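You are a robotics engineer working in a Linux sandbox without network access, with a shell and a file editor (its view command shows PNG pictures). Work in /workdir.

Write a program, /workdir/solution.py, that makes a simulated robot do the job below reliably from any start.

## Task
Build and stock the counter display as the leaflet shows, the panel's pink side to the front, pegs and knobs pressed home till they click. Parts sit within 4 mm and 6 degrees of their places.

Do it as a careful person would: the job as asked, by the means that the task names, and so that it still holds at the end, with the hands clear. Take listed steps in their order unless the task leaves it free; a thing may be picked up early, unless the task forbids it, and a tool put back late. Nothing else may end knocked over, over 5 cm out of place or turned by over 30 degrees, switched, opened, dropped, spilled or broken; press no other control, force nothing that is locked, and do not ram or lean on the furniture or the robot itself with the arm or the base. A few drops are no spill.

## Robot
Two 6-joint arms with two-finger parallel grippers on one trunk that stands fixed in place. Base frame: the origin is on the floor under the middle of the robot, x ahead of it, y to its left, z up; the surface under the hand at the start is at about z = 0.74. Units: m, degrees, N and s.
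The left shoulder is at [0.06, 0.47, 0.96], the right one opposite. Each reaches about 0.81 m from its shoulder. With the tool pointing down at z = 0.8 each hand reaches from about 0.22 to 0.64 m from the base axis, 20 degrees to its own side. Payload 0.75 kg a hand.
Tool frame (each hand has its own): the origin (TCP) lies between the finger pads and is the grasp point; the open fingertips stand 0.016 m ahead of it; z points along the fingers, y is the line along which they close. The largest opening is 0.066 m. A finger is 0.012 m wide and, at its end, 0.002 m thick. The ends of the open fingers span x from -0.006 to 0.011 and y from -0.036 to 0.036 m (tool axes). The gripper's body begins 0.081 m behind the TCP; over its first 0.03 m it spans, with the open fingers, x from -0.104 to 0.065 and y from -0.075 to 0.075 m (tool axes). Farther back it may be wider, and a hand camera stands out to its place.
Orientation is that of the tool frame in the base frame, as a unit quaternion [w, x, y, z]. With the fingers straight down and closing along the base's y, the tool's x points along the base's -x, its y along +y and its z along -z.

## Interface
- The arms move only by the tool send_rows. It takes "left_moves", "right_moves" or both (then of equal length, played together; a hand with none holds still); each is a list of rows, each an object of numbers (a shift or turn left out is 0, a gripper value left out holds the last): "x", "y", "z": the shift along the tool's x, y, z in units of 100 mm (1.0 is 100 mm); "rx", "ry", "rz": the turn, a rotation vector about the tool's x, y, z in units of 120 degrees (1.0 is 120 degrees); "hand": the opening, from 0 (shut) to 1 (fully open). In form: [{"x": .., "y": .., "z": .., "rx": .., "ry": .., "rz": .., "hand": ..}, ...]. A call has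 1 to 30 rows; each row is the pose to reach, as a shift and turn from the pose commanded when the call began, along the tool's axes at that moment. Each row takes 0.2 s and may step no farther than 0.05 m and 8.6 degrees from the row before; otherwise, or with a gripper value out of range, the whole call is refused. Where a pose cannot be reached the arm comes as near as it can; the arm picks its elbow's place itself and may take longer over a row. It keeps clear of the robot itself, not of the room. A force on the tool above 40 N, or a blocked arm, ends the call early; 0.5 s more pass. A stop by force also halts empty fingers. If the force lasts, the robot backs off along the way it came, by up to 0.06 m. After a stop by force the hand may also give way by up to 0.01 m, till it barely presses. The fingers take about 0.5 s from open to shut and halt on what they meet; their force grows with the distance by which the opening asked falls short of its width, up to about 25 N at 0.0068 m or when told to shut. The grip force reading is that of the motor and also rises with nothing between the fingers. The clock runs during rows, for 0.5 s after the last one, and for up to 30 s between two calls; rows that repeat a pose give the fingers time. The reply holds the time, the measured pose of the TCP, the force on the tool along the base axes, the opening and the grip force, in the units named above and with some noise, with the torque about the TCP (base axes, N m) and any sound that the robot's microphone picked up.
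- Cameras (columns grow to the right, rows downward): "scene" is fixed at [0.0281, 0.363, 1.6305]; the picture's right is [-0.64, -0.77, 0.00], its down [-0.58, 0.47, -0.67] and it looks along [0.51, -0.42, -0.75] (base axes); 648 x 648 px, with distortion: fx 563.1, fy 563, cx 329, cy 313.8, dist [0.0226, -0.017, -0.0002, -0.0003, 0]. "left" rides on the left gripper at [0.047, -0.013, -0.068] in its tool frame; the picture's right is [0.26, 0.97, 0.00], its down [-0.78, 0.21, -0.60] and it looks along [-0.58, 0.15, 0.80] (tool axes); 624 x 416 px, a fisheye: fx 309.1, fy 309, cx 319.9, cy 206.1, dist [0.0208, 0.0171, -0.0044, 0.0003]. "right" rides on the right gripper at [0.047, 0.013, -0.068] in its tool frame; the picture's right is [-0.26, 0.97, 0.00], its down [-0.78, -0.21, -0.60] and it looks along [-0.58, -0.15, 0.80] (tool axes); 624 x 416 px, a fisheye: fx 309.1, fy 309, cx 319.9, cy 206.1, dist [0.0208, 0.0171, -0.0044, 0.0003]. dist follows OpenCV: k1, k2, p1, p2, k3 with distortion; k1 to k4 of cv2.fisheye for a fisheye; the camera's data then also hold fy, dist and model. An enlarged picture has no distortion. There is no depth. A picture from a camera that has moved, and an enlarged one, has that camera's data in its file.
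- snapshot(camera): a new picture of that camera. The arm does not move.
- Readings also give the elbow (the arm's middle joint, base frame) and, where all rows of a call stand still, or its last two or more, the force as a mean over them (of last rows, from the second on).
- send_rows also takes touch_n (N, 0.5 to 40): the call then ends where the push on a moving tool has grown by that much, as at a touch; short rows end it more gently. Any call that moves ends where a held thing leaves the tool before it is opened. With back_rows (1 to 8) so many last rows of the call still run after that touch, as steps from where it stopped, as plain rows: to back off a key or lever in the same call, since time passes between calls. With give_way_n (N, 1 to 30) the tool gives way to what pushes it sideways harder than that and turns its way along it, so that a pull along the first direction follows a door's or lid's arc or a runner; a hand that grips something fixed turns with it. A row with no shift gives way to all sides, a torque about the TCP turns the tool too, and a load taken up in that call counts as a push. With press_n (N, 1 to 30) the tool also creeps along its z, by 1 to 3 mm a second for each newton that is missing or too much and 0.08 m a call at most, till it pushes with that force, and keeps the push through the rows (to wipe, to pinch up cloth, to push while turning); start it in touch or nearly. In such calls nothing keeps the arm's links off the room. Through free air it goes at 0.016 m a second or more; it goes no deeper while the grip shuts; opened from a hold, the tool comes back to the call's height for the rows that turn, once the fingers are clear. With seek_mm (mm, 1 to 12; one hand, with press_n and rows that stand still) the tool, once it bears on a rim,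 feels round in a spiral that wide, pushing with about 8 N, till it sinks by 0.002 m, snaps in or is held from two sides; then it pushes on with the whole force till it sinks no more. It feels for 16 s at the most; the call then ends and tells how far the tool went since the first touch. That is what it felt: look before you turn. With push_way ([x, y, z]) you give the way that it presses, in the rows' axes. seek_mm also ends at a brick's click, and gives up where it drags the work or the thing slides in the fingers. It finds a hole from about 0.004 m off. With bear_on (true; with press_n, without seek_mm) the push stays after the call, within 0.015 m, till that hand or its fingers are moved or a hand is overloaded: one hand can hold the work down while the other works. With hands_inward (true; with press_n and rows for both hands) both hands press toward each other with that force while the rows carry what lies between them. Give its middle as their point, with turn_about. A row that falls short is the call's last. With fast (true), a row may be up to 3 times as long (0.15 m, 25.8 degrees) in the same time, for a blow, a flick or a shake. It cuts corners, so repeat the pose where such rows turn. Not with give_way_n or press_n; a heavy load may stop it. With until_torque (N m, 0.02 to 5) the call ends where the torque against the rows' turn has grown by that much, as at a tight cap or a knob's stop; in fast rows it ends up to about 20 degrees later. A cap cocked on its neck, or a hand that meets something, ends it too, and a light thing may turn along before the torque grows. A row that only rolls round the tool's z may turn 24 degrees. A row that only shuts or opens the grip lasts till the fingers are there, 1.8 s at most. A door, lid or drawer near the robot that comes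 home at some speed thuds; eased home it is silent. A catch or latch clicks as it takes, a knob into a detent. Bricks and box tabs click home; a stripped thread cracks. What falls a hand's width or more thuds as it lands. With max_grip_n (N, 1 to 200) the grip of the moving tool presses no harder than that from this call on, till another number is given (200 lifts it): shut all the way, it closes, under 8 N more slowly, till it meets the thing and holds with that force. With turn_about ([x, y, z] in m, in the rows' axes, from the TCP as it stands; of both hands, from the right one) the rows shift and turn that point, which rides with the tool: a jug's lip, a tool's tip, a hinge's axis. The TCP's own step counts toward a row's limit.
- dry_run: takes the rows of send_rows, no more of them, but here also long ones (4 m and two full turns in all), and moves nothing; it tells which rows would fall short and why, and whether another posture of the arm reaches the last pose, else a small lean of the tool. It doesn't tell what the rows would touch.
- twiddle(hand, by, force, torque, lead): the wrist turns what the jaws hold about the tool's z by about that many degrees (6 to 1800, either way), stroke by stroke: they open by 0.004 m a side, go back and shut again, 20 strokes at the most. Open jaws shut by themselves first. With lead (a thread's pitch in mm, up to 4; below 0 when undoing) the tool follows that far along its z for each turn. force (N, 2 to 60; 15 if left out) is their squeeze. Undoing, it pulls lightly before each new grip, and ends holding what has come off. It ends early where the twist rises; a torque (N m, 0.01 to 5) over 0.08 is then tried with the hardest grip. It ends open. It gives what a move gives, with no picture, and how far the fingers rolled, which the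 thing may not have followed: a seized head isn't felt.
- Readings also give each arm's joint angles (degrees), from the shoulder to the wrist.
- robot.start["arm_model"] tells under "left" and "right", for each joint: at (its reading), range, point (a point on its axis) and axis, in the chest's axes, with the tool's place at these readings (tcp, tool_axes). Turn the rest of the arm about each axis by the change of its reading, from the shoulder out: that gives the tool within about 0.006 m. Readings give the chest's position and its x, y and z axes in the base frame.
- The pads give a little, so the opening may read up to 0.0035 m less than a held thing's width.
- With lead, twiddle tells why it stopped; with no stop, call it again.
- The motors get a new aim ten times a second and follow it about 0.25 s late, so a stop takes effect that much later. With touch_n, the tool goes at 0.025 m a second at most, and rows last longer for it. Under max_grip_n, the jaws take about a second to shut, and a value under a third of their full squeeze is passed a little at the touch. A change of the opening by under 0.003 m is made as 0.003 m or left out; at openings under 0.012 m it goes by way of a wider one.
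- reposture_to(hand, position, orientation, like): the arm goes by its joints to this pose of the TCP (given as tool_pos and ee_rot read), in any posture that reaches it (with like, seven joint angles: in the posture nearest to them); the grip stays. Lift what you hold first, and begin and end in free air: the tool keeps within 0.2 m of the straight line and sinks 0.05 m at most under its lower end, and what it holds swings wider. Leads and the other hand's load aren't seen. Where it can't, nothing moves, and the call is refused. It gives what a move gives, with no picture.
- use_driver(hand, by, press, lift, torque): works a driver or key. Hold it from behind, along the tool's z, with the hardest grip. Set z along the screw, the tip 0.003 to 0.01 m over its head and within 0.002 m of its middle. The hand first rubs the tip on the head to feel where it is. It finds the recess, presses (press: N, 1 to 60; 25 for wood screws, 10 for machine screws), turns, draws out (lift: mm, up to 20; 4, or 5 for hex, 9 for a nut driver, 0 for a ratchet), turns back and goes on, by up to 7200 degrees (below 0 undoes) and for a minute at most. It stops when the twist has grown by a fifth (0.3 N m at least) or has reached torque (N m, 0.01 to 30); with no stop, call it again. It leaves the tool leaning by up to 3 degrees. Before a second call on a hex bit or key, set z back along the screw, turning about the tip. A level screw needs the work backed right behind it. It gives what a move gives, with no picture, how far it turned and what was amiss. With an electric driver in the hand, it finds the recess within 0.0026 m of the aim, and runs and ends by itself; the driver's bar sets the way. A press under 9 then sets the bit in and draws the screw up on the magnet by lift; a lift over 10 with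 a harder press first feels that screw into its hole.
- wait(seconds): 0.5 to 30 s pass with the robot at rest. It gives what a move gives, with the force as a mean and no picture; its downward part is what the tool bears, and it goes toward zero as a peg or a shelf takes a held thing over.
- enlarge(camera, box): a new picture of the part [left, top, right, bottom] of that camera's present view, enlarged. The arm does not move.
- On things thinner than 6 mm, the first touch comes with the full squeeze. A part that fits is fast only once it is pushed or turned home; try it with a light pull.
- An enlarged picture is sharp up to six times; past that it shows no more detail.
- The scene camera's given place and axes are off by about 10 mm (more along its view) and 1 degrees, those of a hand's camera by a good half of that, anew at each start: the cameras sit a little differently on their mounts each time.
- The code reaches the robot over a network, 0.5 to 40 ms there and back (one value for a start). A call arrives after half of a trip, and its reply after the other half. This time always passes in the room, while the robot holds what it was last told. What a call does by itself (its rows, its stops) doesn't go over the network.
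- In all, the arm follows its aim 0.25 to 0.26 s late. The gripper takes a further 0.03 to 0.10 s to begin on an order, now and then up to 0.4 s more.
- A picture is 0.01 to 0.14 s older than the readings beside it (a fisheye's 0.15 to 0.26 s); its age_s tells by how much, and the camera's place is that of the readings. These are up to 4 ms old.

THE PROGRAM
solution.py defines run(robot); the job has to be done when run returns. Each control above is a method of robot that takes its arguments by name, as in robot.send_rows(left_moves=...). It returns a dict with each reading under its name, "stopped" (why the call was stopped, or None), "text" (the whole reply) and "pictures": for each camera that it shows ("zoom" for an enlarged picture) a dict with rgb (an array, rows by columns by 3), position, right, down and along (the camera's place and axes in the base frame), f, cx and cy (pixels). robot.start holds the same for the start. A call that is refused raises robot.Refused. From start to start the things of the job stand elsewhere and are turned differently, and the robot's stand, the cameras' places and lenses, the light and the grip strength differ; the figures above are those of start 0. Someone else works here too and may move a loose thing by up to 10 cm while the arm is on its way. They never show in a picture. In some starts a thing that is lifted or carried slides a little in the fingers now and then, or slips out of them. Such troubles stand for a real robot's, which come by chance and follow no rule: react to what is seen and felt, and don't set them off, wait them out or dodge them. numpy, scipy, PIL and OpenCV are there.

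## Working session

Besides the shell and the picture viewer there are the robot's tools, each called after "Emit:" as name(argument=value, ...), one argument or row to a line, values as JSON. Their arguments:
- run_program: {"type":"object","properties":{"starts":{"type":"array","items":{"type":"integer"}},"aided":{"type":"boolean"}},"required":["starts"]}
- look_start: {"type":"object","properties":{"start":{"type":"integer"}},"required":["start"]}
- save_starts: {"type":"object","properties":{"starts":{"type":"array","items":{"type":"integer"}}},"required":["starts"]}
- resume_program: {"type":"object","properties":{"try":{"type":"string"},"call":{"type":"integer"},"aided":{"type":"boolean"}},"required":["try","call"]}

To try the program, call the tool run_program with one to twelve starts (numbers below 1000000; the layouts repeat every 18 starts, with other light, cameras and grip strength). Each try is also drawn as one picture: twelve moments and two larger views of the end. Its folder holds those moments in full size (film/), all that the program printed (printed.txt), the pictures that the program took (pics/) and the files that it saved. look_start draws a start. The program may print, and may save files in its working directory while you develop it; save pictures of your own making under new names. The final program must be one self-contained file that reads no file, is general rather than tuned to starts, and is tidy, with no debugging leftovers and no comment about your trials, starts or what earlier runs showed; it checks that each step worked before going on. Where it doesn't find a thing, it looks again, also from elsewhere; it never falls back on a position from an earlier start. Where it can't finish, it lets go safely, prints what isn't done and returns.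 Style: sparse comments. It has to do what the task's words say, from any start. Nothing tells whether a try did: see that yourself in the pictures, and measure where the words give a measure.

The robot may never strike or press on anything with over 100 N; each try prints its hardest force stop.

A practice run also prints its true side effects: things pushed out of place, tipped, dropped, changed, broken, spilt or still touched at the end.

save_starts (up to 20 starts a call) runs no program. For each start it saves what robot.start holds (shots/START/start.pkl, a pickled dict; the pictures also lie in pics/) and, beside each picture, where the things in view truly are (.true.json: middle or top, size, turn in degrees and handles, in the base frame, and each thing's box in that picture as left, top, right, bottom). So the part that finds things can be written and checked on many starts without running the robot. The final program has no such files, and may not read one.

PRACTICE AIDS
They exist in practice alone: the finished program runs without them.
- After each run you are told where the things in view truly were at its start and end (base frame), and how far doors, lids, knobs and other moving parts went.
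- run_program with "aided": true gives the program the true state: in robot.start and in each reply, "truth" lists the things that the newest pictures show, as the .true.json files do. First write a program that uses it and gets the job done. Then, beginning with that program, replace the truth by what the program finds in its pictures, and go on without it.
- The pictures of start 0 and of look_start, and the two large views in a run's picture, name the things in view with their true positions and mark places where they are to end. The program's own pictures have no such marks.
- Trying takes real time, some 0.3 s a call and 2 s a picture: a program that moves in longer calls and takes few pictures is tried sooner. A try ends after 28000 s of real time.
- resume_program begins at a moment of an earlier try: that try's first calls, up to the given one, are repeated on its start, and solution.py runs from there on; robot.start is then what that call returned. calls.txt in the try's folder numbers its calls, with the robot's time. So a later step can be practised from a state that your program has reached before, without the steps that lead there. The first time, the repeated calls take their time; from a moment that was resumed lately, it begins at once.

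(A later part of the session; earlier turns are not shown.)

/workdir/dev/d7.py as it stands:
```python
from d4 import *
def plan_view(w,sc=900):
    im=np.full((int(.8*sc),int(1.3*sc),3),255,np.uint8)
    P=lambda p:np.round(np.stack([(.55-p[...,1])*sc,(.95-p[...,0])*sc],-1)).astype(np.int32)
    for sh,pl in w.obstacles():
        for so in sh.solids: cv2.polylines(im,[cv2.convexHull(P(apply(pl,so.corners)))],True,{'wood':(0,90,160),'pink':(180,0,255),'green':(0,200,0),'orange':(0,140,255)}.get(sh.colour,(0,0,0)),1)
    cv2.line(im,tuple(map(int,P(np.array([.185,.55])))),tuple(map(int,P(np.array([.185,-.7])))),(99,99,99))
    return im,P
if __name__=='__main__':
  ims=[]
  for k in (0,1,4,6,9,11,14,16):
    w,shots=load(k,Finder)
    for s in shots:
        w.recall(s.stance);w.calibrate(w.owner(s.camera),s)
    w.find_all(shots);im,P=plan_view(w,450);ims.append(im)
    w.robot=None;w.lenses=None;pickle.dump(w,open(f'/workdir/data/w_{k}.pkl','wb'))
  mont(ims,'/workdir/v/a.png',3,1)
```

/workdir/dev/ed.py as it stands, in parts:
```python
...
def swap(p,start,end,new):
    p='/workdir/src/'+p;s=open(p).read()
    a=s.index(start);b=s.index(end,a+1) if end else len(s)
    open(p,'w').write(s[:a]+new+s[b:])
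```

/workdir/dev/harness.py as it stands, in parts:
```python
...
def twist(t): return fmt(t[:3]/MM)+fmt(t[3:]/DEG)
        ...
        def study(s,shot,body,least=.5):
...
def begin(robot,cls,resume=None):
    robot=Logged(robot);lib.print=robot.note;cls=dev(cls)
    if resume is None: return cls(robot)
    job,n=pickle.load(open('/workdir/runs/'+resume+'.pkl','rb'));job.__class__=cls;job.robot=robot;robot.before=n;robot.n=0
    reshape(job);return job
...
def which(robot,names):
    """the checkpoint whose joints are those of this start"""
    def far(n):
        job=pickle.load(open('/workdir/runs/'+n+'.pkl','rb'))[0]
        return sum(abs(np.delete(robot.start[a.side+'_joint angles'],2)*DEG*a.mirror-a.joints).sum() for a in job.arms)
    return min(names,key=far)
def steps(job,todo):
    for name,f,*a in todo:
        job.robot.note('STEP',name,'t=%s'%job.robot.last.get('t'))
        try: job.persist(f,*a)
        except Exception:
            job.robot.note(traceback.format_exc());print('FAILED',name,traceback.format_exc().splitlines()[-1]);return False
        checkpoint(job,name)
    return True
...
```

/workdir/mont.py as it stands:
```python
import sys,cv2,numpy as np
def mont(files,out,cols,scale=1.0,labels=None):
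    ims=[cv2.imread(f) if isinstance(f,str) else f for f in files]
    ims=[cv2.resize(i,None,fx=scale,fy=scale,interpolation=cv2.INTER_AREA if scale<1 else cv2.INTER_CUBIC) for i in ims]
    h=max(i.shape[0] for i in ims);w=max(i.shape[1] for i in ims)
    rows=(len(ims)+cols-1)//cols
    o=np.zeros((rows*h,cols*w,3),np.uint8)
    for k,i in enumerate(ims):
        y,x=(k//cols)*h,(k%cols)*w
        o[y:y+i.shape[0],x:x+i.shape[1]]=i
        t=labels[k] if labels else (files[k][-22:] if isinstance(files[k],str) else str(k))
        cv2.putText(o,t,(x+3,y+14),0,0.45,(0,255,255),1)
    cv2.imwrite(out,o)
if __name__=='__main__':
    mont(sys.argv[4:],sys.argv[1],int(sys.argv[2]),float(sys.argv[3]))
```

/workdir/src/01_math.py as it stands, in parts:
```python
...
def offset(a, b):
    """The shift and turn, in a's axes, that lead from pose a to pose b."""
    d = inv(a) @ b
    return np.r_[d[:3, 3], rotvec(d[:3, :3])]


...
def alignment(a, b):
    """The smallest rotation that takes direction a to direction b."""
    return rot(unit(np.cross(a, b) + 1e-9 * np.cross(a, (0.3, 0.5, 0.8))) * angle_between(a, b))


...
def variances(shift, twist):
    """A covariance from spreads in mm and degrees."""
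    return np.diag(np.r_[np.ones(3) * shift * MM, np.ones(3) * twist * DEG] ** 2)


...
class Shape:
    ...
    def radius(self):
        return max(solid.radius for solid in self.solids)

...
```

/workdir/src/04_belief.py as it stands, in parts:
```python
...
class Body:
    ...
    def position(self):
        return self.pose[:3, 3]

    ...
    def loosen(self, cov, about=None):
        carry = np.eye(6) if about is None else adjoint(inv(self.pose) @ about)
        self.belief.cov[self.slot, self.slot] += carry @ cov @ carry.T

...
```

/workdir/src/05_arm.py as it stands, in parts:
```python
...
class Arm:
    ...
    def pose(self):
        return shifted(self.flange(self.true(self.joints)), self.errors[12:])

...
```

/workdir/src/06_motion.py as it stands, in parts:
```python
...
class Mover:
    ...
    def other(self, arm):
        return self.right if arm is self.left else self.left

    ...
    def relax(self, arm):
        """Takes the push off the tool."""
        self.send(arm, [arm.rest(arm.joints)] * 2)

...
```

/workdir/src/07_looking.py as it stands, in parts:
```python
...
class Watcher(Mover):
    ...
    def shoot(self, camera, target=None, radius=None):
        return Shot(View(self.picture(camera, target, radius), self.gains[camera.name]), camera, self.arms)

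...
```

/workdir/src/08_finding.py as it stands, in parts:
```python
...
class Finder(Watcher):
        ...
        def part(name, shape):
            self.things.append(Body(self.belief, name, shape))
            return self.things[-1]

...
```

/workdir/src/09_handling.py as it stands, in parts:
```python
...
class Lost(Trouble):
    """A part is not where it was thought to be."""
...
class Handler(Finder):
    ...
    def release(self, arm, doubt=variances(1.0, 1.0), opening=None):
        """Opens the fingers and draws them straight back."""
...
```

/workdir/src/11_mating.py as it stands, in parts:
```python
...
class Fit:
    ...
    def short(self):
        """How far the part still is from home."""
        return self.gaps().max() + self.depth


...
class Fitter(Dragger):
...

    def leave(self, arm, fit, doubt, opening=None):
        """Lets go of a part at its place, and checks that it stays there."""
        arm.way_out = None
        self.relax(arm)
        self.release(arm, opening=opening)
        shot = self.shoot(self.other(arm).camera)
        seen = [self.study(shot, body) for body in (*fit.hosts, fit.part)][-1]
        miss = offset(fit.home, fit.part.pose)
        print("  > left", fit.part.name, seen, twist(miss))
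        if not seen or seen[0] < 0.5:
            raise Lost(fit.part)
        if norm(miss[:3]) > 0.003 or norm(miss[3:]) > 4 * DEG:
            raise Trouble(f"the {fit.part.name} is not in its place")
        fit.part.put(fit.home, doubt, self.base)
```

```bash
cd /workdir; ./lg 033 | head -150 | cut -c1-200; ls runs/033*; cat dev/d8.py dev/t2.py dev/ed.py
```

```text
STEP panel t=310.0
GRASP panel left [-2.0 5.2 -8.3] z [0.49 0.51 -0.71] x [-0.82 -0.01 -0.57] -8.67
#181 reposture_to {'hand': 'left'} [0.3537, 0.1274, 0.8445] F[0.3, -2.1, -3.0] w0.0379 g0.1
#182 {'left': 30} [0.5952, 0.1363, 0.9583] F[-16.3, 8.5, -2.6] w0.0409 g0.1
#183 {'left': 9} [0.7165, 0.2274, 0.9147] F[12.9, -3.4, 1.0] w0.0409 g0.2
   see 0184_000_l panel 0.86 190 [0.8 1.6 1.1][-1.1 1.3 0.6]
#185 {'left': 6} [0.7306, 0.2139, 0.9012] F[-28.5, 8.0, -0.4] w0.0409 g0.1
   see 0186_001_l panel 0.88 204 [-0.1 -0.8 0.2][-0.4 0.1 0.3]
#187 {'left': 7} [0.7415, 0.2035, 0.8852] F[-26.9, 8.3, 0.8] w0.0409 g0.0
#188 {'left': 1} [0.7407, 0.2029, 0.8854] F[-26.81, 8.7, 1.3] w0.0109 g33.6
#189 {'left': 15} [0.7372, 0.1986, 0.9271] F[18.7, -6.0, -2.3] w0.0042 g32.9
   see 0190_002_l panel 0.14 12 [0.3 0.9 0.4][0.5 1.1 -2.5]
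   see 0190_002_l panel 0.69 56 [-0.4 -0.9 -5.9][0.4 -1.5 -2.1]
   see 0190_002_l panel 0.81 66 [0.1 -0.1 0.8][-0.1 2.0 -0.9]
  > taken panel aside [358.5 213.6 -0.3 427.5 225.9 -0.3] gaps [-164.1 -165.2] sd [9.72 7.44 5.52] tilt [25.9 3.6 14.5]
#191 {'right': 30} [0.2715, -0.4481, 1.0676] F[9.9, 3.0, 5.8] w0.026 g0.1
#192 {'right': 2} [0.2712, -0.4482, 1.0674] F[0.0, -1.1, -0.1] w0.026 g0.1
#193 {'left': 19} [0.4056, -0.0047, 1.1369] F[14.8, -13.7, 9.1] w0.0042 g32.9
#194 {'right': 22} [0.2859, -0.053, 1.0324] F[0.2, 3.3, 1.3] w0.026 g0.0
   see 0195_003_r base 0.99 111 [-0.6 -2.2 -0.7][-0.0 0.1 0.5]
   see 0195_003_r post 0.95 84 [0.2 0.8 -0.4][-0.2 0.3 -0.1]
   see 0195_003_r post 0.96 261 [-0.4 -0.0 -0.1][-0.1 -0.0 0.1]
   see 0195_003_r panel 0.92 249 [3.0 -1.9 -1.1][-1.0 1.3 1.6]
   see 0196_004_l panel 0.89 136 [-0.4 0.5 0.2][0.4 0.1 -0.6]
   see 0195_003_r panel 0.92 240 [2.9 -2.7 -1.2][-0.5 1.3 1.6]
   see 0196_004_l panel 0.90 132 [-0.3 1.9 0.5][-0.0 0.1 -0.8]
  > regarded panel aside [-3.8 -1.2 -0.0 0.4 -0.9 0.0] gaps [34.7 27.6] sd [0.92 0.76 0.64] tilt [-0.7 1.5 0.9]
#197 {'left': 6} [0.4058, -0.0017, 1.1175] F[18.1, -19.3, 9.8] w0.0042 g33.3
#198 {'left': 4} [0.4067, -0.0005, 1.1117] F[16.6, -16.9, 7.4] w0.0042 g33.1
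   see 0199_005_r post 0.75 162 [0.4 0.9 -0.3][0.2 -0.2 -0.2]
   see 0199_005_r post out of sight
   see 0199_005_r base out of sight
   see 0199_005_r panel 0.86 83 [-0.1 -0.2 -0.2][0.0 -0.2 0.1]
   see 0200_006_r post out of sight
   see 0200_006_r post 0.88 98 [-0.6 0.6 0.1][0.0 0.1 0.0]
   see 0200_006_r base out of sight
   see 0200_006_r panel out of sight
  > seen panel aside [-0.0 0.8 -0.0 1.5 0.8 0.0] gaps [5.2 5.4] sd [0.67 0.62 0.39] tilt [-0.2 -0.0 0.3]
#201 {'left': 3} [0.4057, -0.001, 1.1104] F[17.3, -17.0, 7.8] w0.0042 g32.7
  > eased panel aside [-0.5 0.5 -0.0 -0.2 0.5 -0.0] gaps [4.1 3.9] sd [0.67 0.63 0.40] tilt [-0.2 0.0 0.1]
#202 {'left': 10} [0.4047, -0.0015, 1.0988] F[18.0, -17.8, 7.8] w0.0042 g32.9
  > pecked panel aside [-1.4 0.3 -0.0 -1.5 0.3 -0.0] gaps [-7.1 -7.9] sd [0.72 0.66 0.46] tilt [-0.2 0.2 -0.0]
   see 0203_007_r post 0.63 117 [-0.2 -0.3 -0.1][0.1 -0.1 -0.0]
   see 0203_007_r post out of sight
   see 0203_007_r base out of sight
   see 0203_007_r panel 0.99 85 [-0.2 -0.1 0.1][0.3 -0.1 0.1]
   see 0204_008_r post out of sight
   see 0204_008_r post 0.86 103 [-0.2 0.1 0.0][0.0 0.0 0.0]
   see 0204_008_r base out of sight
   see 0204_008_r panel out of sight
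  > seen panel aside [-0.8 0.4 -0.0 -0.5 0.4 -0.0] gaps [-7.2 -7.8] sd [0.81 0.76 0.47] tilt [0.0 0.1 0.1]
#205 {'left': 12} [0.4056, -0.0017, 1.0523] F[1.4, -2.4, 5.7] w0.0042 g33.0
   see 0206_009_r post 0.83 117 [0.0 0.2 -0.0][0.2 -0.2 -0.1]
   see 0206_009_r post out of sight
   see 0206_009_r base out of sight
   see 0206_009_r panel 0.75 150 [-0.4 0.1 -0.5][0.5 0.1 0.0]
   see 0207_010_r post out of sight
   see 0207_010_r post 0.71 137 [-0.2 -0.0 0.0][0.0 0.1 0.0]
   see 0207_010_r base out of sight
   see 0207_010_r panel 1.00 25 [0.0 0.0 0.0][0.0 -0.0 0.0]
  > seen panel aside [1.5 0.4 0.0 1.0 0.4 0.0] gaps [-53.8 -54.5] sd [0.49 0.49 0.32] tilt [0.5 0.1 -0.1]
#208 {'left': 11} [0.4055, -0.001, 1.0066] F[1.9, -2.2, 4.8] w0.0042 g33.3
   see 0209_011_r post 0.82 108 [-0.2 -0.2 -0.0][0.1 -0.0 -0.0]
   see 0209_011_r post out of sight
   see 0209_011_r base out of sight
   see 0209_011_r panel 0.78 164 [0.7 0.0 -0.3][0.1 -0.0 0.1]
   see 0210_012_r post out of sight
   see 0210_012_r post 0.73 81 [0.0 -0.3 -0.0][-0.0 -0.0 0.0]
   see 0210_012_r base out of sight
   see 0210_012_r panel out of sight
  > seen panel aside [0.4 -0.3 0.0 0.8 -0.3 0.0] gaps [-99.9 -99.8] sd [0.83 0.56 0.34] tilt [0.3 -0.0 0.1]
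#211 {'left': 12} [0.4063, -0.0004, 0.9621] F[1.7, -2.9, 5.2] w0.0042 g32.6
   see 0212_013_r post 0.82 133 [0.1 0.1 0.0][0.0 -0.0 -0.1]
   see 0212_013_r post out of sight
   see 0212_013_r base out of sight
   see 0212_013_r panel 0.89 100 [1.7 0.3 -0.2][-0.1 -0.1 -0.4]
   see 0213_014_r post out of sight
   see 0213_014_r post 0.86 93 [0.0 -0.3 -0.0][-0.0 -0.0 0.1]
   see 0213_014_r base out of sight
   see 0213_014_r panel 0.49 36 [-0.1 0.0 -0.1][0.0 0.0 -0.0]
  > seen panel aside [1.1 -1.2 0.0 0.5 -1.2 0.0] gaps [-144.2 -144.7] sd [1.20 0.66 0.54] tilt [0.1 0.1 -0.1]
#214 {'left': 7} [0.4055, 0.0008, 0.9422] F[1.7, -1.3, 3.5] w0.0042 g33.4
   see 0215_015_r post 0.81 92 [-0.2 -0.3 -0.2][0.0 0.0 -0.0]
   see 0215_015_r post out of sight
   see 0215_015_r base out of sight
   see 0215_015_r panel 1.00 70 [1.4 0.1 0.0][0.1 -0.2 -0.2]
   see 0216_016_r post out of sight
   see 0216_016_r post 0.89 114 [-0.4 -0.1 -0.1][-0.1 -0.1 -0.0]
   see 0216_016_r base out of sight
   see 0216_016_r panel 0.65 60 [0.1 -0.1 0.1][0.1 -0.0 0.0]
  > seen panel aside [1.3 -2.3 0.0 -1.3 -2.4 0.0] gaps [-164.5 -163.5] sd [1.40 0.57 0.61] tilt [0.1 -0.2 -0.6]
#217 {'left': 9} [0.406, 0.0024, 0.9204] F[4.4, -4.4, 8.7] w0.0042 g32.7
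  > pushed panel aside [0.1 -1.0 0.0 -0.1 -1.0 0.0] gaps [-186.3 -185.1] sd [1.44 0.67 0.69] tilt [-0.0 -0.2 -0.0]
   see 0218_017_r post 0.57 43 [-0.2 -0.2 0.1][-0.0 0.0 0.0]
   see 0218_017_r post out of sight
   see 0218_017_r base out of sight
   see 0218_017_r panel 1.00 14 [0.0 -0.0 -0.0][0.1 0.0 0.1]
   see 0219_018_r post out of sight
   see 0219_018_r post 0.65 90 [-0.1 -0.0 0.0][0.0 0.0 -0.0]
   see 0219_018_r base out of sight
   see 0219_018_r panel 0.79 23 [-0.0 0.0 0.1][0.1 -0.1 -0.0]
  > seen panel aside [0.6 -1.1 0.0 0.5 -1.1 0.0] gaps [-186.2 -184.9] sd [1.65 1.11 0.90] tilt [0.2 -0.3 -0.0]
#220 {'left': 2} [0.4064, 0.0024, 0.9206] F[4.9, -3.9, -2.3] w0.0042 g32.7
#221 {'left': 1} [0.4062, 0.0023, 0.9207] F[4.27, -4.09, -2.09] w0.0203 g0.1
#222 {'left': 8} [0.4036, 0.0292, 0.9588] F[11.6, -12.5, -2.6] w0.0203 g0.1
   see 0223_019_r post 0.94 66 [-0.2 -0.4 -0.5][-0.0 0.1 -0.0]
   see 0223_019_r post 0.97 190 [0.1 -0.1 -0.0][-0.0 0.0 -0.0]
   see 0223_019_r base 1.00 51 [0.5 -0.0 0.2][0.0 -0.1 0.0]
   see 0223_019_r panel 0.95 220 [-2.8 2.1 -2.3][1.7 1.7 2.0]
  > left panel ((0.94827586), (220.0)) [-2.1 2.5 -2.6][2.0 1.3 2.1]
the panel is not in its place
GRASP panel right [-21.1 2.2 -11.2] z [-0.64 -0.01 -0.77] x [0.77 -0.01 -0.64] -0.22
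#224 reposture_to {'hand': 'left'} [0.4044, 0.0289, 0.9592] F[2.6, -2.5, -0.2] w0.0203 g0.2
#225 {'left': 24} [0.266, 0.4483, 1.0672] F[-0.5, 0.9, -3.1] w0.0203 g0.0
#226 {'right': 30} [0.4136, -0.018, 0.9406] F[-12.4, -10.5, -0.9] w0.0399 g0.1
#227 {'right': 1} [0.4135, -0.0179, 0.9408] F[-1.2, 0.3, -2.2] w0.0399 g0.1
   see 0228_020_r panel 0.48 77 [-0.7 -0.5 0.1][0.1 -1.2 -2.6]
the panel is not where it was
Traceback (most recent call last):
  File "/workdir/dev/harness.py", line 78, in steps
    try: job.persist(f,*a)
         ~~~~~~~~~~~^^^^^^
  File "/workdir/src/12_build.py", line 104, in persist
    raise trouble
  File "/workdir/src/12_build.py", line 100, in persist
    return step(*parts)
  File "/workdir/src/12_build.py", line 75, in slide_sheet
    arm = self.holder(sheet) or self.take_sheet(sheet, height, fit)
                                ~~~~~~~~~~~~~~~^^^^^^^^^^^^^^^^^^^^
  File "/workdir/src/12_build.py", line 63, in take_sheet
    self.approach(arm, sheet, grasp, opening, level(2, 0.5, 0.3, 0.5))
    ~~~~~~~~~~~~~^^^^^^^^^^^^^^^^^^^^^^^^^^^^^^^^^^^^^^^^^^^^^^^^^^^^^
  File "/workdir/src/09_handling.py", line 101, in approach
    raise Lost(body)
lib.Lost: the panel is not where it was

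calls.txt
film
film.png
log.txt
ov
pics
printed.txt
solution.py
from d7 import *
def world(k,cls):
    w=pickle.load(open(f'/workdir/data/w_{k}.pkl','rb'));w.__class__=cls;w.rest_noted=True;return w
if __name__=='__main__':
  ims=[]
  for k in (0,1,4,6,9,11,14,16):
    w=world(k,Dragger);t0=time.time();im,P=plan_view(w,450)
    st=w.base_way(float(sys.argv[1]))
    if not st: print(k,'none');ims.append(im);continue
    print(k,round(time.time()-t0,1),[(a.side,np.round(apply(g,TIP)[:2]*1e3).tolist(),round(np.arccos(-g[2,2])/DEG),len(way)-1,round((way[-1,2]-way[0,2])/DEG)) for a,g,wd,way in st])
    for i,(a,g,wd,way) in enumerate(st):
        col=[(255,0,0),(0,160,0),(0,0,255),(200,200,0)][i%4]
        for s in way[1::2]: cv2.polylines(im,[P(apply(base_pose(s),np.array([[-165,-75,0],[165,-75,0],[165,75,0],[-165,75,0]])*MM))],True,col,1)
        cv2.polylines(im,[P((base_pose(way)@g)[:,:3,3])],False,col,3)
    ims.append(im)
  mont(ims,'/workdir/v/a.png',3,1)
  import resource;print(resource.getrusage(resource.RUSAGE_SELF).ru_maxrss/1e3)
from dry import *
def draw(w,arm,qs,name='a'):
    ims=[]
    for ax in ((0,1),(1,2),(0,2)):
        im=np.full((600,700,3),255,np.uint8);sc=600
        def P(p):
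            p=np.asarray(p)
            if ax==(0,1): return np.round(np.stack([(.6-p[...,1])*sc,(.95-p[...,0])*sc],-1)).astype(np.int32)
            if ax==(1,2): return np.round(np.stack([(.6-p[...,1])*sc,(1.6-p[...,2])*sc],-1)).astype(np.int32)
            return np.round(np.stack([(p[...,0]+.1)*sc,(1.6-p[...,2])*sc],-1)).astype(np.int32)
        for sh,pl in w.obstacles():
            for so in sh.solids: cv2.polylines(im,[cv2.convexHull(P(apply(pl,so.corners)))],True,(0,0,0),1)
        for a,q,col in [(w.other(arm),w.other(arm).joints,(150,150,150))]+[(arm,q,c) for q,c in zip(qs,((255,0,0),(0,0,255),(0,160,0)))]:
            c,r=a.beads(q,None,a.load_beads())
            for p,k in zip(P(c),r): cv2.circle(im,tuple(map(int,p)),max(1,int(k*sc)),col,1)
        ims.append(im)
    mont(ims,f'../v/{name}.png',3,.8)
class B(Builder):
    def route(s,arm,goal,skip=()):
        try:
            t0=time.time();w=Builder.route(s,arm,goal,skip);print('       route',arm.side,len(w),round(norm(np.diff([arm.joints]+w,axis=0)*EFFORT).sum(),2),round(norm((goal-arm.joints)*EFFORT),2),round(time.time()-t0,1)) if len(w)>1 else 0;return w
        except Trouble:
            e=np.array([arm.joints,goal]);print(fmt(e/DEG,0),s.clearance(arm,e,None,arm.load_beads()),leeway(e)/DEG);draw(s,arm,e,s.tag);raise
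if __name__=='__main__':
  for name,tag in (('020_start3/base','a'),('020_start6/base','a'),('020_start9/base','b')):
    w=cp(name,B);w.posts.sort(key=lambda p:-p.position[1]);w.tag=tag
    for f,*a in ((w.stand_post,w.posts[1],1),(w.stand_post,w.posts[0],-1),(w.slide_sheet,w.panel,0,131),(w.slide_sheet,w.header,131,50)):
        t0=time.time()
        try: f(*a);print('    ',fmt(w.left.joints/DEG,0),fmt(w.right.camera.position,2),round(time.time()-t0,1))
        except Trouble as e: print(e);break
  mont(['../v/a.png','../v/b.png'],'../v/c.png',1)
def sub(p,*pairs):
    p='/workdir/src/'+p if not p.startswith('/') else p
    s=open(p).read()
    for a,b in pairs:
        assert s.count(a)==1,(p,s.count(a),a)
        s=s.replace(a,b)
    open(p,'w').write(s)
def swap(p,start,end,new):
    p='/workdir/src/'+p;s=open(p).read()
    a=s.index(start);b=s.index(end,a+1) if end else len(s)
    open(p,'w').write(s[:a]+new+s[b:])
```

View /workdir/start0/pics/000_scene.png

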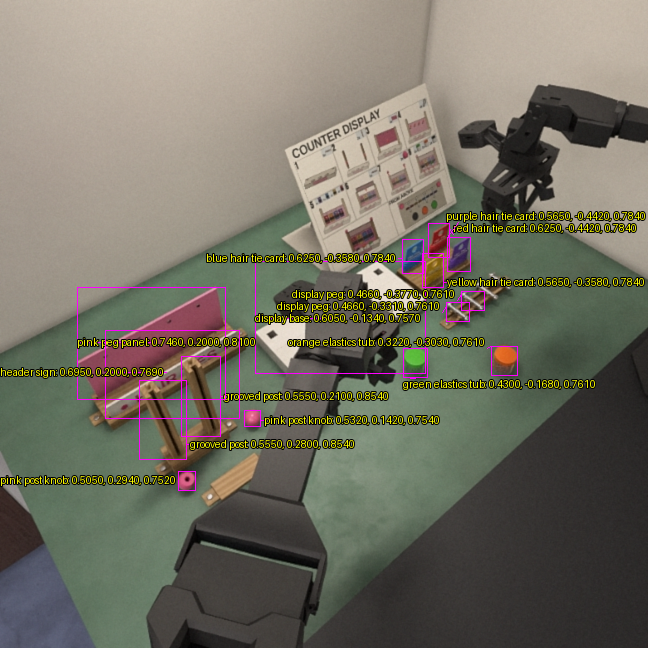

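```bash
cd /workdir; python3 mont.py v/a.png 2 1.3 runs/033*/ov/0223_019_r.jpg runs/033*/ov/0228_020_r.jpg; ls runs/033*/pics | tail -8; cat shots/0/pics/000_scene.true.json | head -c 5000
```

```text
255_zoom.json
255_zoom.png
256_zoom.json
256_zoom.png
260_right.json
260_right.png
266_right.json
266_right.png
{"time_s": 0.0, "things": [{"name": "display base", "centre": [0.605, -0.134, 0.757], "size": [0.33, 0.15, 0.034], "yaw": -91.0, "tilt": 0, "foot_top_z": [0.74, 0.774], "box": [255, 261, 425, 373]}, {"name": "grooved post", "centre": [0.555, 0.28, 0.854], "size": [0.024, 0.022, 0.221], "yaw": -180.0, "tilt": 0, "foot_top_z": [0.744, 0.965], "box": [139, 380, 186, 459]}, {"name": "grooved post", "centre": [0.555, 0.21, 0.854], "size": [0.024, 0.022, 0.221], "yaw": -180.0, "tilt": 0, "foot_top_z": [0.744, 0.965], "box": [181, 356, 220, 436]}, {"name": "pink peg panel", "centre": [0.746, 0.2, 0.81], "size": [0.273, 0.132, 0.005], "yaw": -90.0, "tilt": 92, "foot_top_z": [0.744, 0.876], "box": [77, 287, 225, 399]}, {"name": "header sign", "centre": [0.695, 0.2, 0.769], "size": [0.273, 0.005, 0.05], "yaw": -90.0, "tilt": 0, "foot_top_z": [0.744, 0.794], "box": [105, 330, 239, 418]}, {"name": "red hair tie card", "centre": [0.625, -0.442, 0.784], "size": [0.056, 0.01, 0.082], "yaw": -90.0, "tilt": 0, "foot_top_z": [0.743, 0.825], "box": [428, 223, 449, 257]}, {"name": "yellow hair tie card", "centre": [0.565, -0.358, 0.784], "size": [0.056, 0.01, 0.082], "yaw": -90.0, "tilt": 0, "foot_top_z": [0.743, 0.825], "box": [422, 253, 443, 287]}, {"name": "blue hair tie card", "centre": [0.625, -0.358, 0.784], "size": [0.056, 0.01, 0.082], "yaw": -90.0, "tilt": 0, "foot_top_z": [0.743, 0.825], "box": [402, 239, 423, 273]}, {"name": "purple hair tie card", "centre": [0.565, -0.442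, 0.784], "size": [0.056, 0.01, 0.082], "yaw": -90.0, "tilt": 0, "foot_top_z": [0.743, 0.825], "box": [447, 237, 470, 271]}, {"name": "black elastics tub", "centre": [0.466, 0.053, 0.761], "size": [0.042, 0.042, 0.042], "yaw": 86.0, "tilt": 0, "foot_top_z": [0.74, 0.782]}, {"name": "orange elastics tub", "centre": [0.322, -0.303, 0.761], "size": [0.042, 0.042, 0.042], "yaw": 94.0, "tilt": 0, "foot_top_z": [0.74, 0.782], "box": [491, 346, 517, 375]}, {"name": "green elastics tub", "centre": [0.43, -0.168, 0.761], "size": [0.042, 0.042, 0.042], "yaw": 79.0, "tilt": 0, "foot_top_z": [0.74, 0.782], "box": [403, 348, 427, 377]}, {"name": "pink post knob", "centre": [0.505, 0.294, 0.752], "size": [0.028, 0.028, 0.025], "yaw": -87.0, "tilt": 158, "foot_top_z": [0.734, 0.771], "box": [178, 471, 195, 490]}, {"name": "pink post knob", "centre": [0.532, 0.142, 0.754], "size": [0.028, 0.028, 0.025], "yaw": 82.0, "tilt": 96, "foot_top_z": [0.736, 0.771], "box": [244, 410, 260, 426]}, {"name": "display peg", "centre": [0.466, -0.331, 0.761], "size": [0.019, 0.019, 0.06], "yaw": -90.0, "tilt": 90, "foot_top_z": [0.751, 0.771], "box": [446, 302, 469, 321]}, {"name": "display peg", "centre": [0.466, -0.377, 0.761], "size": [0.019, 0.019, 0.06], "yaw": -90.0, "tilt": 90, "foot_top_z": [0.751, 0.771], "box": [461, 291, 484, 310]}]}
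```

View /workdir/v/a.png

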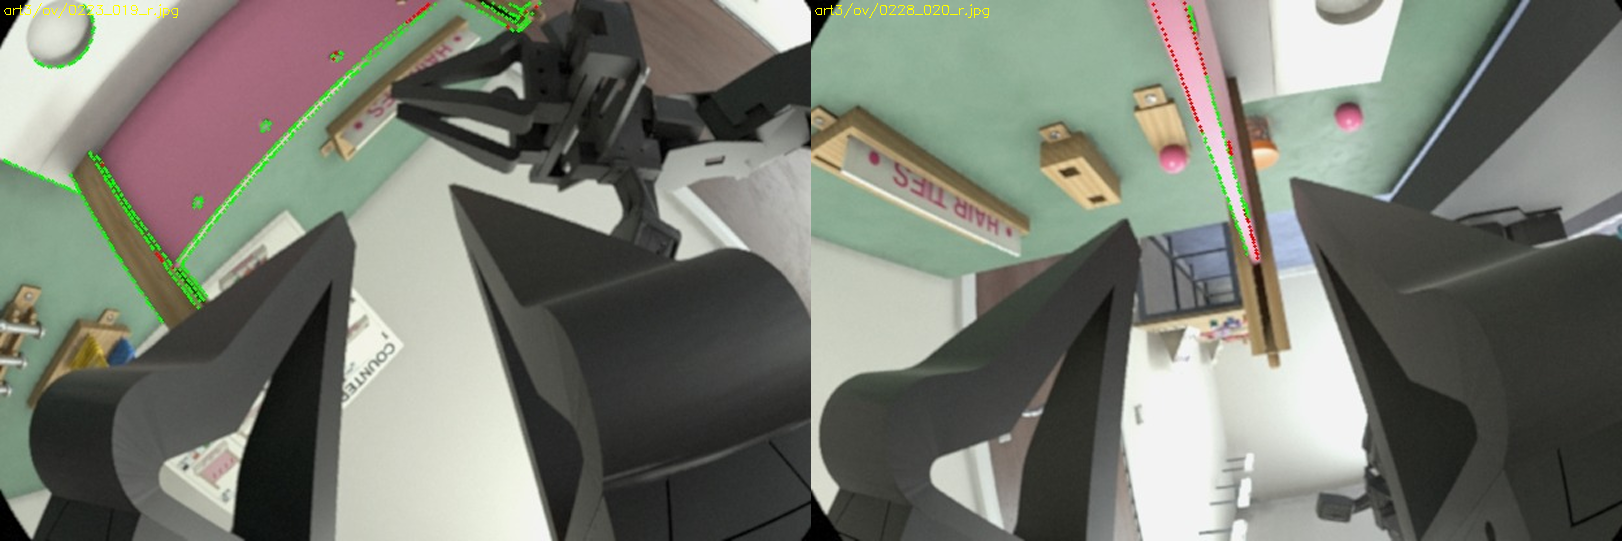

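```bash
cd /workdir/dev; cat > /tmp/e.py <<'E'
from ed import *
swap('11_mating.py','    def leave(self',None,'''    def seated(self, fit, doubt, arms, leeway=2.5 * MM):
        """Whether one of the hands' cameras sees a part at its place; if so, it is noted there."""
        for arm in arms:
            fit.part.put(fit.home, doubt, self.base)
            fit.part.loosen(variances(2 * Z, 0), pose(fit.part.position, alignment(Z, fit.forward)))
            shot = self.shoot(arm.camera, fit.part.position, max(0.045, 1.3 * fit.part.shape.radius()))
            seen = [self.study(shot, body) for body in (*fit.hosts, fit.part)][-1]
            print("  > left", fit.part.name, seen, twist(offset(fit.home, fit.part.pose)))
            if seen and seen[0] > 0.55 and abs(fit.short()) < leeway:
                fit.part.put(fit.home, doubt, self.base)
                return True
        return False

    def leave(self, arm, fit, doubt, opening=None):
        """Lets go of a part at its place, and checks that it stays there."""
        arm.way_out = None
        self.relax(arm)
        self.release(arm, opening=opening)
        if not self.seated(fit, doubt, [self.other(arm), arm]):
            raise Lost(fit.part)
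''')
E
python3 /tmp/e.py; cat > ../solution.py <<'E'
import sys; sys.path.insert(0,'/workdir/dev')
from harness import *
def run(robot):
    job=begin(robot,Builder,which(robot,['030_start3/post2','020_start6/base','020_start9/base']));w=job
    w.posts.sort(key=lambda p:-p.position[1])
    todo=[('post1',w.stand_post,w.posts[1],1),('post2',w.stand_post,w.posts[0],-1)]*(not w.posts[0].parent)
    steps(job,todo+[('panel',w.slide_sheet,w.panel,0,132)])
E
cd ..; ls runs | tr '\n' ' '; ls data v
```

```text
002_start1 003_start3 004_start0 005_start0 006_start0 006_start1 007_start0 008_start17 008_start3 009_start17 010_start0 011_start3 012_start3 013_start3 014_start0 015_start0 016_start0 017_start0 017_start1 017_start11 017_start14 017_start16 017_start4 017_start6 017_start9 018_start11 018_start14 018_start6 019_start11 019_start14 019_start6 020_start0 020_start3 020_start6 020_start9 021_start3 022_start3 023_start3 024_start3 025_start3 026_start3 027_start3 028_start3 029_start3 030_start3 031_start3 032_start3 033_start3 data:
cal_10208.pkl
cal_10438.pkl
cam3.npy
ctl0.pkl
ctl_10113.pkl
ctl_10281.pkl
grip.pkl
grip0.pkl
hys.pkl
hys2.pkl
loc2.pkl
loc_10208.pkl
loc_10438.pkl
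o.txt
pnp.pkl
post.pkl
ramp.pkl
ramp2.pkl
ramp3.pkl
sv_0.pkl
sv_1.pkl
sv_11.pkl
sv_14.pkl
sv_16.pkl
sv_4.pkl
sv_6.pkl
sv_9.pkl
w_0.pkl
w_1.pkl
w_11.pkl
w_14.pkl
w_16.pkl
w_4.pkl
w_6.pkl
w_9.pkl

v:
a.png
b.png
c.png
z.png
Traceback (most recent call last):
  File "/tmp/e.py", line 1, in <module>
    from ed import *
ModuleNotFoundError: No module named 'ed'
```

Emit:
resume_program(
  try="030_start3",
  call=180,
)

```text
start 3: the program ran to its end; ended at 349 s after 20 calls; force stops 1, the hardest at 40 N; side effects: none; picture: runs/034_start3/film.png
truly, at the start (base frame, m): display base middle [0.566, -0.106, 0.757], turned -87.0 degrees; grooved post middle [0.555, 0.28, 0.854], turned -180.0 degrees; grooved post middle [0.555, 0.21, 0.854], turned -180.0 degrees; pink peg panel middle [0.746, 0.2, 0.81], turned -90.0 degrees; header sign middle [0.695, 0.2, 0.769], turned -90.0 degrees; red hair tie card middle [0.625, -0.442, 0.784], turned -90.0 degrees; yellow hair tie card middle [0.565, -0.358, 0.784], turned -90.0 degrees; blue hair tie card middle [0.625, -0.358, 0.784], turned -90.0 degrees; purple hair tie card middle [0.565, -0.442, 0.784], turned -90.0 degrees; black elastics tub middle [0.41, -0.153, 0.761], turned 78.0 degrees; orange elastics tub middle [0.589, 0.129, 0.761], turned -105.0 degrees; green elastics tub middle [0.328, -0.154, 0.761], turned -139.0 degrees; pink post knob middle [0.46, 0.248, 0.76], turned -90.0 degrees; pink post knob middle [0.361, 0.002, 0.752], turned 44.0 degrees; display peg middle [0.466, -0.331, 0.761], turned -90.0 degrees; display peg middle [0.466, -0.377, 0.761], turned -90.0 degrees
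truly, at the end (base frame, m): display base middle [0.361, -0.009, 0.757], turned -87.0 degrees; grooved post middle [0.401, 0.135, 0.858], turned -87.0 degrees; grooved post middle [0.416, -0.149, 0.858], turned 93.0 degrees; pink peg panel middle [0.837, 0.209, 0.742], turned -93.0 degrees; header sign middle [0.695, 0.2, 0.769], turned -90.0 degrees; red hair tie card middle [0.625, -0.442, 0.784], turned -90.0 degrees; yellow hair tie card middle [0.565, -0.358, 0.784], turned -90.0 degrees; blue hair tie card middle [0.625, -0.358, 0.784], turned -90.0 degrees; purple hair tie card middle [0.565, -0.442, 0.784], turned -90.0 degrees; black elastics tub middle [0.34, -0.32, 0.761], turned 18.0 degrees; orange elastics tub middle [0.379, 0.241, 0.761], turned -105.0 degrees; green elastics tub middle [0.261, -0.301, 0.761], turned -169.0 degrees; pink post knob middle [0.46, 0.248, 0.76], turned -90.0 degrees; pink post knob middle [0.28, 0.238, 0.752], turned -16.0 degrees; display peg middle [0.466, -0.331, 0.761], turned -90.0 degrees; display peg middle [0.466, -0.377, 0.761], turned -90.0 degrees
FAILED panel lib.Lost: the panel is not where it was
```

```bash
cd /workdir; ./lg 034 | head -40 | cut -c1-260; cd dev; PYTHONPATH=. python3 /tmp/e.py
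```

```text
STEP panel t=310.0
GRASP panel left [-2.0 5.2 -8.3] z [0.49 0.51 -0.71] x [-0.82 -0.01 -0.57] -8.67
#181 reposture_to {'hand': 'left'} [0.3537, 0.1274, 0.8445] F[0.3, -2.1, -3.0] w0.0379 g0.1
#182 {'left': 30} [0.5953, 0.1362, 0.9585] F[-15.7, 8.8, -3.0] w0.0409 g0.1
#183 {'left': 9} [0.7159, 0.2263, 0.9162] F[-16.2, 3.6, -2.9] w0.0409 g0.1
   see 0184_000_l panel 0.85 199 [0.8 1.0 1.2][-0.5 0.8 0.2]
#185 {'left': 6} [0.73, 0.2151, 0.9003] F[-27.3, 7.6, 0.0] w0.0409 g0.1
   see 0186_001_l panel 0.90 209 [-1.1 -0.4 -0.6][0.0 0.1 0.0]
#187 {'left': 7} [0.7413, 0.205, 0.8837] F[-29.1, 8.5, 0.7] w0.0409 g0.0
#188 {'left': 2} [0.7394, 0.2047, 0.8831] F[-8.5, 2.9, -5.0] w0.0409 g0.0
#189 {'left': 2} [0.7425, 0.2041, 0.8899] F[-28.3, 7.0, 0.2] w0.0409 g0.1
#190 {'left': 2} [0.7409, 0.2054, 0.8787] F[-8.9, 2.5, 0.5] w0.0409 g0.1
#191 {'left': 2} [0.7406, 0.204, 0.8856] F[11.3, -2.8, -5.4] w0.0409 g0.0
#192 {'left': 2} [0.7416, 0.2045, 0.8841] F[-21.7, 5.2, 1.8] w0.0409 g0.1
#193 {'left': 1} [0.7424, 0.2046, 0.885] F[-4.38, 1.43, 3.28] w0.0114 g32.9
#194 {'left': 15} [0.7345, 0.2001, 0.8944] F[10.2, -4.5, -13.1] w0.0099 g33.1
   see 0195_002_l panel 0.26 45 [2.2 -0.3 -4.9][1.6 13.6 -0.8]
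   see 0195_002_l panel 0.09 15 [2.9 -1.0 -4.8][-3.1 14.6 1.7]
   see 0195_002_l panel 0.09 17 [2.1 2.4 -0.8][1.6 11.4 -1.5]
  > taken panel aside [357.1 209.2 -0.4 419.1 219.5 -0.3] gaps [-193.3 -185.6] sd [11.89 10.70 12.22] tilt [25.9 1.4 13.4]
#196 {'right': 30} [0.272, -0.4478, 1.0679] F[10.0, 1.1, 4.7] w0.026 g0.0
#197 {'right': 2} [0.2719, -0.4479, 1.0677] F[2.8, -1.6, 0.5] w0.026 g0.0
#198 {'left': 19} [0.7128, 0.1753, 0.9302] F[4.9, -1.7, 5.8] w0.0 g19.1  stopped in row 4 (left hand): the force on the tool passed its limit at 40 N 
the left arm was stopped on its way
#199 reposture_to {'hand': 'left'} [0.713, 0.175, 0.9307] F[15.8, -5.1, 1.8] w0.0 g19.5 
#200 {'left': 18} [0.4046, -0.0044, 1.1378] F[3.7, -2.9, 2.0] w0.0 g19.1 
the panel is not where it was
Traceback (most recent call last):
  File "/workdir/dev/harness.py", line 78, in steps
    try: job.persist(f,*a)
         ~~~~~~~~~~~^^^^^^
  File "/workdir/src/12_build.py", line 104, in persist
    raise trouble
  File "/workdir/src/12_build.py", line 100, in persist
    return step(*parts)
  File "/workdir/src/12_build.py", line 76, in slide_sheet
    self.present(arm, fit, 0.035, from_height(0.35, -self.base.pose[:3, 1]), 0.2, 0.3)
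    ~~~~~~~~~~~~^^^^^^^^^^^^^^^^^^^^^^^^^^^^^^^^^^^^^^^^^^^^^^^^^^^^^^^^^^^^^^^^^^^^^^
  File "/workdir/src/11_mating.py", line 109, in present
    self.check_hold(arm)
```

View /workdir/runs/034_start3/film.png

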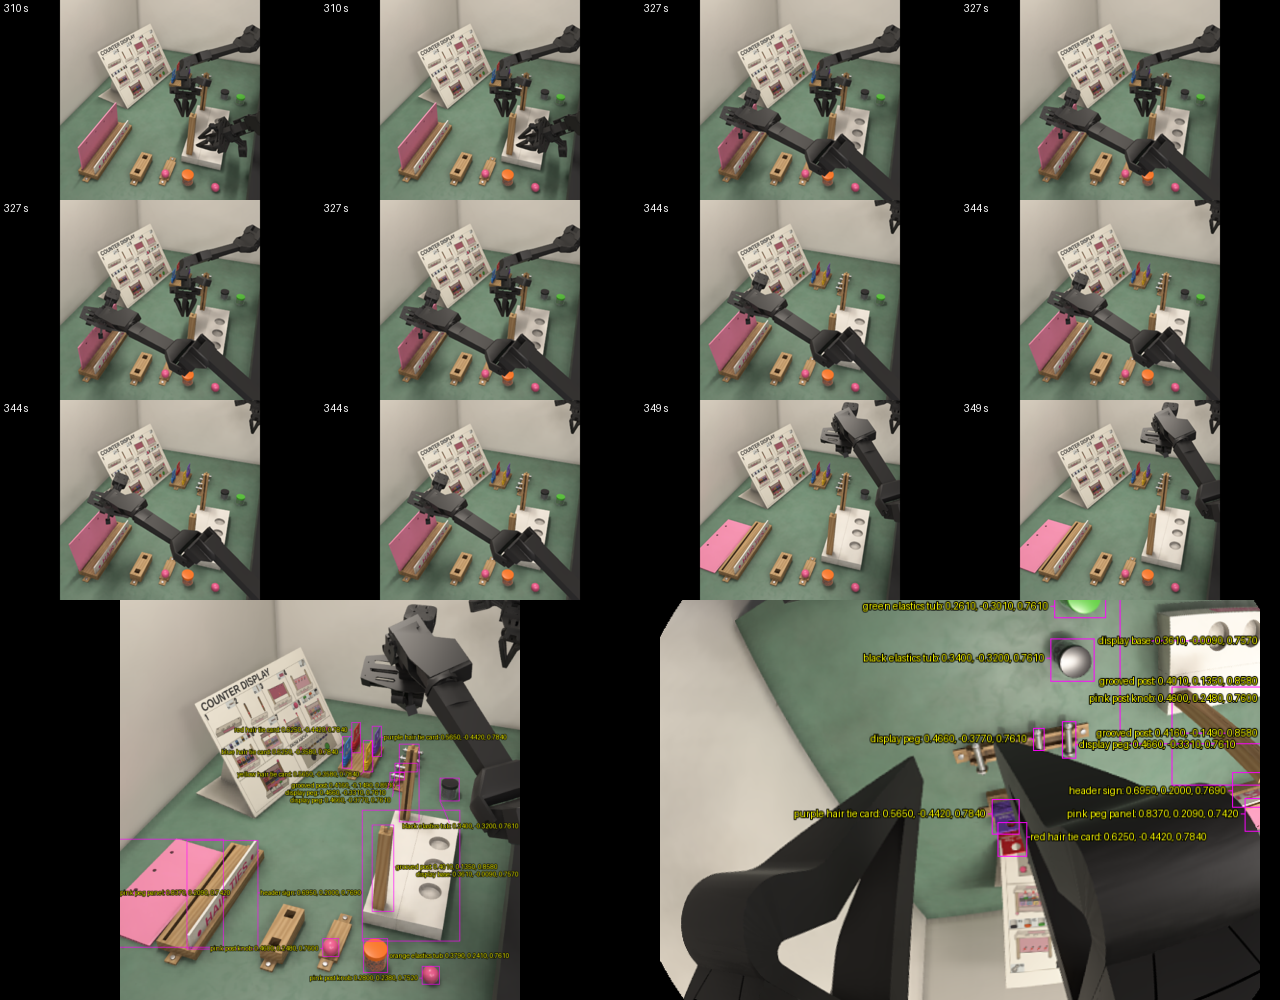

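```bash
cd /workdir; ls runs/034*/ov runs/034*/film; python3 mont.py v/a.png 2 1.2 runs/034*/ov/0186_001_l.jpg runs/034*/ov/0195_002_l.jpg runs/033*/ov/0186_001_l.jpg runs/033*/ov/0190_002_l.jpg; ./lg 031 | head -22 | cut -c1-200;  ./lg 032 | head -32 | cut -c1-200; cat runs/032*/printed.txt | head -40
```

```text
runs/034_start3/film:
00_310s.png
01_310s.png
02_327s.png
03_327s.png
04_327s.png
05_327s.png
06_344s.png
07_344s.png
08_344s.png
09_344s.png
10_349s.png
11_349s.png

runs/034_start3/ov:
0184_000_l.jpg
0186_001_l.jpg
0195_002_l.jpg
STEP panel t=310.0
GRASP panel left [16.5 6.6 -9.9] z [0.51 0.61 -0.61] x [-0.77 -0.01 -0.64] -10.73
#181 reposture_to {'hand': 'left'} [0.3536, 0.1274, 0.8444] F[0.4, -1.7, -3.0] w0.0379 g0.0
#182 {'left': 30} [0.3963, -0.0204, 1.1066] F[-11.8, 11.9, -4.9] w0.0349 g0.0
#183 {'left': 19} [0.7113, 0.2105, 0.9075] F[13.1, -3.9, -0.5] w0.0349 g0.0
   see 0184_000_l panel 0.92 218 [0.8 1.7 2.9][0.5 0.1 -0.6]
#185 {'left': 6} [0.7275, 0.1994, 0.8971] F[-21.6, 6.5, 2.2] w0.0349 g0.1
   see 0186_001_l panel 0.89 192 [-0.1 -0.4 -1.2][-0.0 0.1 0.1]
#187 {'left': 7} [0.7413, 0.1873, 0.8832] F[-25.0, 8.1, 2.4] w0.0349 g0.0
#188 {'left': 1} [0.7416, 0.1865, 0.8851] F[-15.55, 5.49, 4.17] w0.0135 g33.5
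#189 {'left': 14} [0.7365, 0.1833, 0.8909] F[10.0, -2.7, -14.2] w0.0122 g33.3
   see 0190_002_l panel 0.15 23 [1.3 -0.9 -3.7][1.3 11.0 -0.2]
   see 0190_002_l panel 0.07 11 [0.6 0.8 -6.6][-0.1 3.0 -5.5]
   see 0190_002_l panel 0.02 3 [1.1 0.1 0.8][-1.6 10.6 -0.4]
   see 0190_002_l panel 0.10 18 [1.7 2.1 8.6][0.3 10.3 -2.5]
  > taken panel aside [345.5 206.5 -0.4 433.6 226.5 -0.4] gaps [-197.8 -176.7] sd [13.88 9.98 13.10] tilt [29.7 0.6 19.9]
#191 {'right': 30} [0.2711, -0.4483, 1.0676] F[10.0, 1.3, 5.7] w0.026 g0.1
#192 {'right': 2} [0.271, -0.4483, 1.0675] F[0.1, -1.1, -0.2] w0.026 g0.0
#193 {'left': 24} [0.6948, 0.1265, 0.9712] F[4.6, -1.9, 1.8] w0.0 g25.3 stopped in row 4 (left hand): the held thing left the tool; the commanded pose is now the measured one
the left arm was stopped on its way
#194 reposture_to {'hand': 'left'} [0.6946, 0.1269, 0.9723] F[-12.4, 4.2, -3.7] w0.0 g25.0
#195 {'left': 18} [0.4055, -0.022, 1.1304] F[2.1, -2.6, 0.6] w0.0 g26.0
#181 {'right': 30} [0.2717, -0.4485, 1.0673] F[8.9, 2.0, 5.5] w0.026 g0.0
#182 {'right': 1} [0.2717, -0.4482, 1.0671] F[2.1, 1.5, 2.6] w0.026 g0.2
TRY -20 40 10 30 0 lean 29.500000000000004 q [13 64 30 35 47 -82] wedge [0.0128] panel lean -1.9995791074061273
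#183 reposture_to {'hand': 'left'} [0.3533, 0.1274, 0.8458] F[1.9, -1.3, -1.8] w0.0379 g0.0
#184 {'left': 30} [0.5772, 0.1236, 1.0227] F[-13.9, 10.7, -2.6] w0.0409 g0.1
#185 {'left': 18} [0.7219, 0.2527, 0.9142] F[17.6, -2.2, 1.1] w0.0409 g0.0
   see 0186_000_l panel 0.88 185 [-0.6 -0.1 1.2][-0.2 0.6 0.0]
#187 {'left': 6} [0.7319, 0.2394, 0.8998] F[-18.3, 4.2, 1.6] w0.0409 g0.0
   see 0188_001_l panel 0.88 200 [-0.7 0.6 0.1][-0.1 0.2 0.2]
#189 {'left': 7} [0.7437, 0.2268, 0.8849] F[-28.2, 6.4, 0.7] w0.0409 g0.0
miss [-0.4 -0.4 0.6][0.0 -0.1 0.3] [13.0 64.5 29.0 33.6 48.3 -80.9]
#190 {'left': 1} [0.7429, 0.2263, 0.8858] F[-29.0, 6.62, 1.81] w0.0103 g33.2
#191 {'left': 2} [0.7418, 0.2238, 0.8891] F[25.9, -5.5, -7.3] w0.01 g33.5
  f 2 moved [-1.1 -2.4 3.3] dw -0.3
#192 {'left': 2} [0.7414, 0.2232, 0.8949] F[-3.4, 0.0, -10.1] w0.0099 g33.2
  f 4 moved [-1.5 -3.0 9.1] dw -0.4
[{'name': 'pink peg panel', 'centre': [0.748, 0.199, 0.818], 'size': [0.273, 0.132, 0.005], 'yaw': -90.0, 'tilt': 91, 'foot_top_z': [0.748, 0.887]}]
#194 {'left': 7} [0.7434, 0.2254, 0.8861] F[22.8, -5.3, 7.9] w0.01 g32.5
#195 {'left': 2} [0.7417, 0.2248, 0.8875] F[-19.5, 3.8, -1.6] w0.0099 g33.1
#196 {'left': 1} [0.7441, 0.2241, 0.8995] F[-25.29, 4.75, -0.37] w0.0399 g0.1
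#197 {'left': 8} [0.7201, 0.2509, 0.9278] F[29.7, -6.0, -1.5] w0.0399 g0.0
   see 0198_002_l panel 0.93 186 [1.9 5.5 0.4][-2.4 0.1 0.2]
TRY -20 40 10 30 3 lean 28.0 q [13 64 30 35 49 -82] wedge [0.0125] panel lean 0.7448680590529076
#199 {'left': 6} [0.7167, 0.255, 0.9124] F[-6.1, 1.1, -2.4] w0.0399 g0.0
   see 0200_003_l panel 0.87 222 [-1.6 -0.7 -0.3][-0.4 0.5 0.4]
#201 {'left': 6} [0.7269, 0.2409, 0.8998] F[-27.7, 4.4, 0.2] w0.0399 g0.0
#202 {'left': 2} [0.7289, 0.2405, 0.8996] F[-23.6, 4.1, 0.8] w0.0399 g0.0
   see 0203_004_l panel 0.71 174 [-0.1 -0.1 0.3][-0.2 -0.1 0.2]
#204 {'left': 7} [0.7388, 0.2292, 0.8846] F[-28.9, 6.6, 0.1] w0.0399 g0.1
miss [0.5 -0.3 0.3][0.1 0.2 -0.0] [12.8 63.4 30.8 34.0 49.2 -80.5]
#205 {'left': 1} [0.7392, 0.2282, 0.8852] F[-21.09, 5.11, 1.96] w0.01 g33.2
#206 {'left': 2} [0.7379, 0.2263, 0.8937] F[-4.7, 1.0, -6.9] w0.0096 g33.1
```

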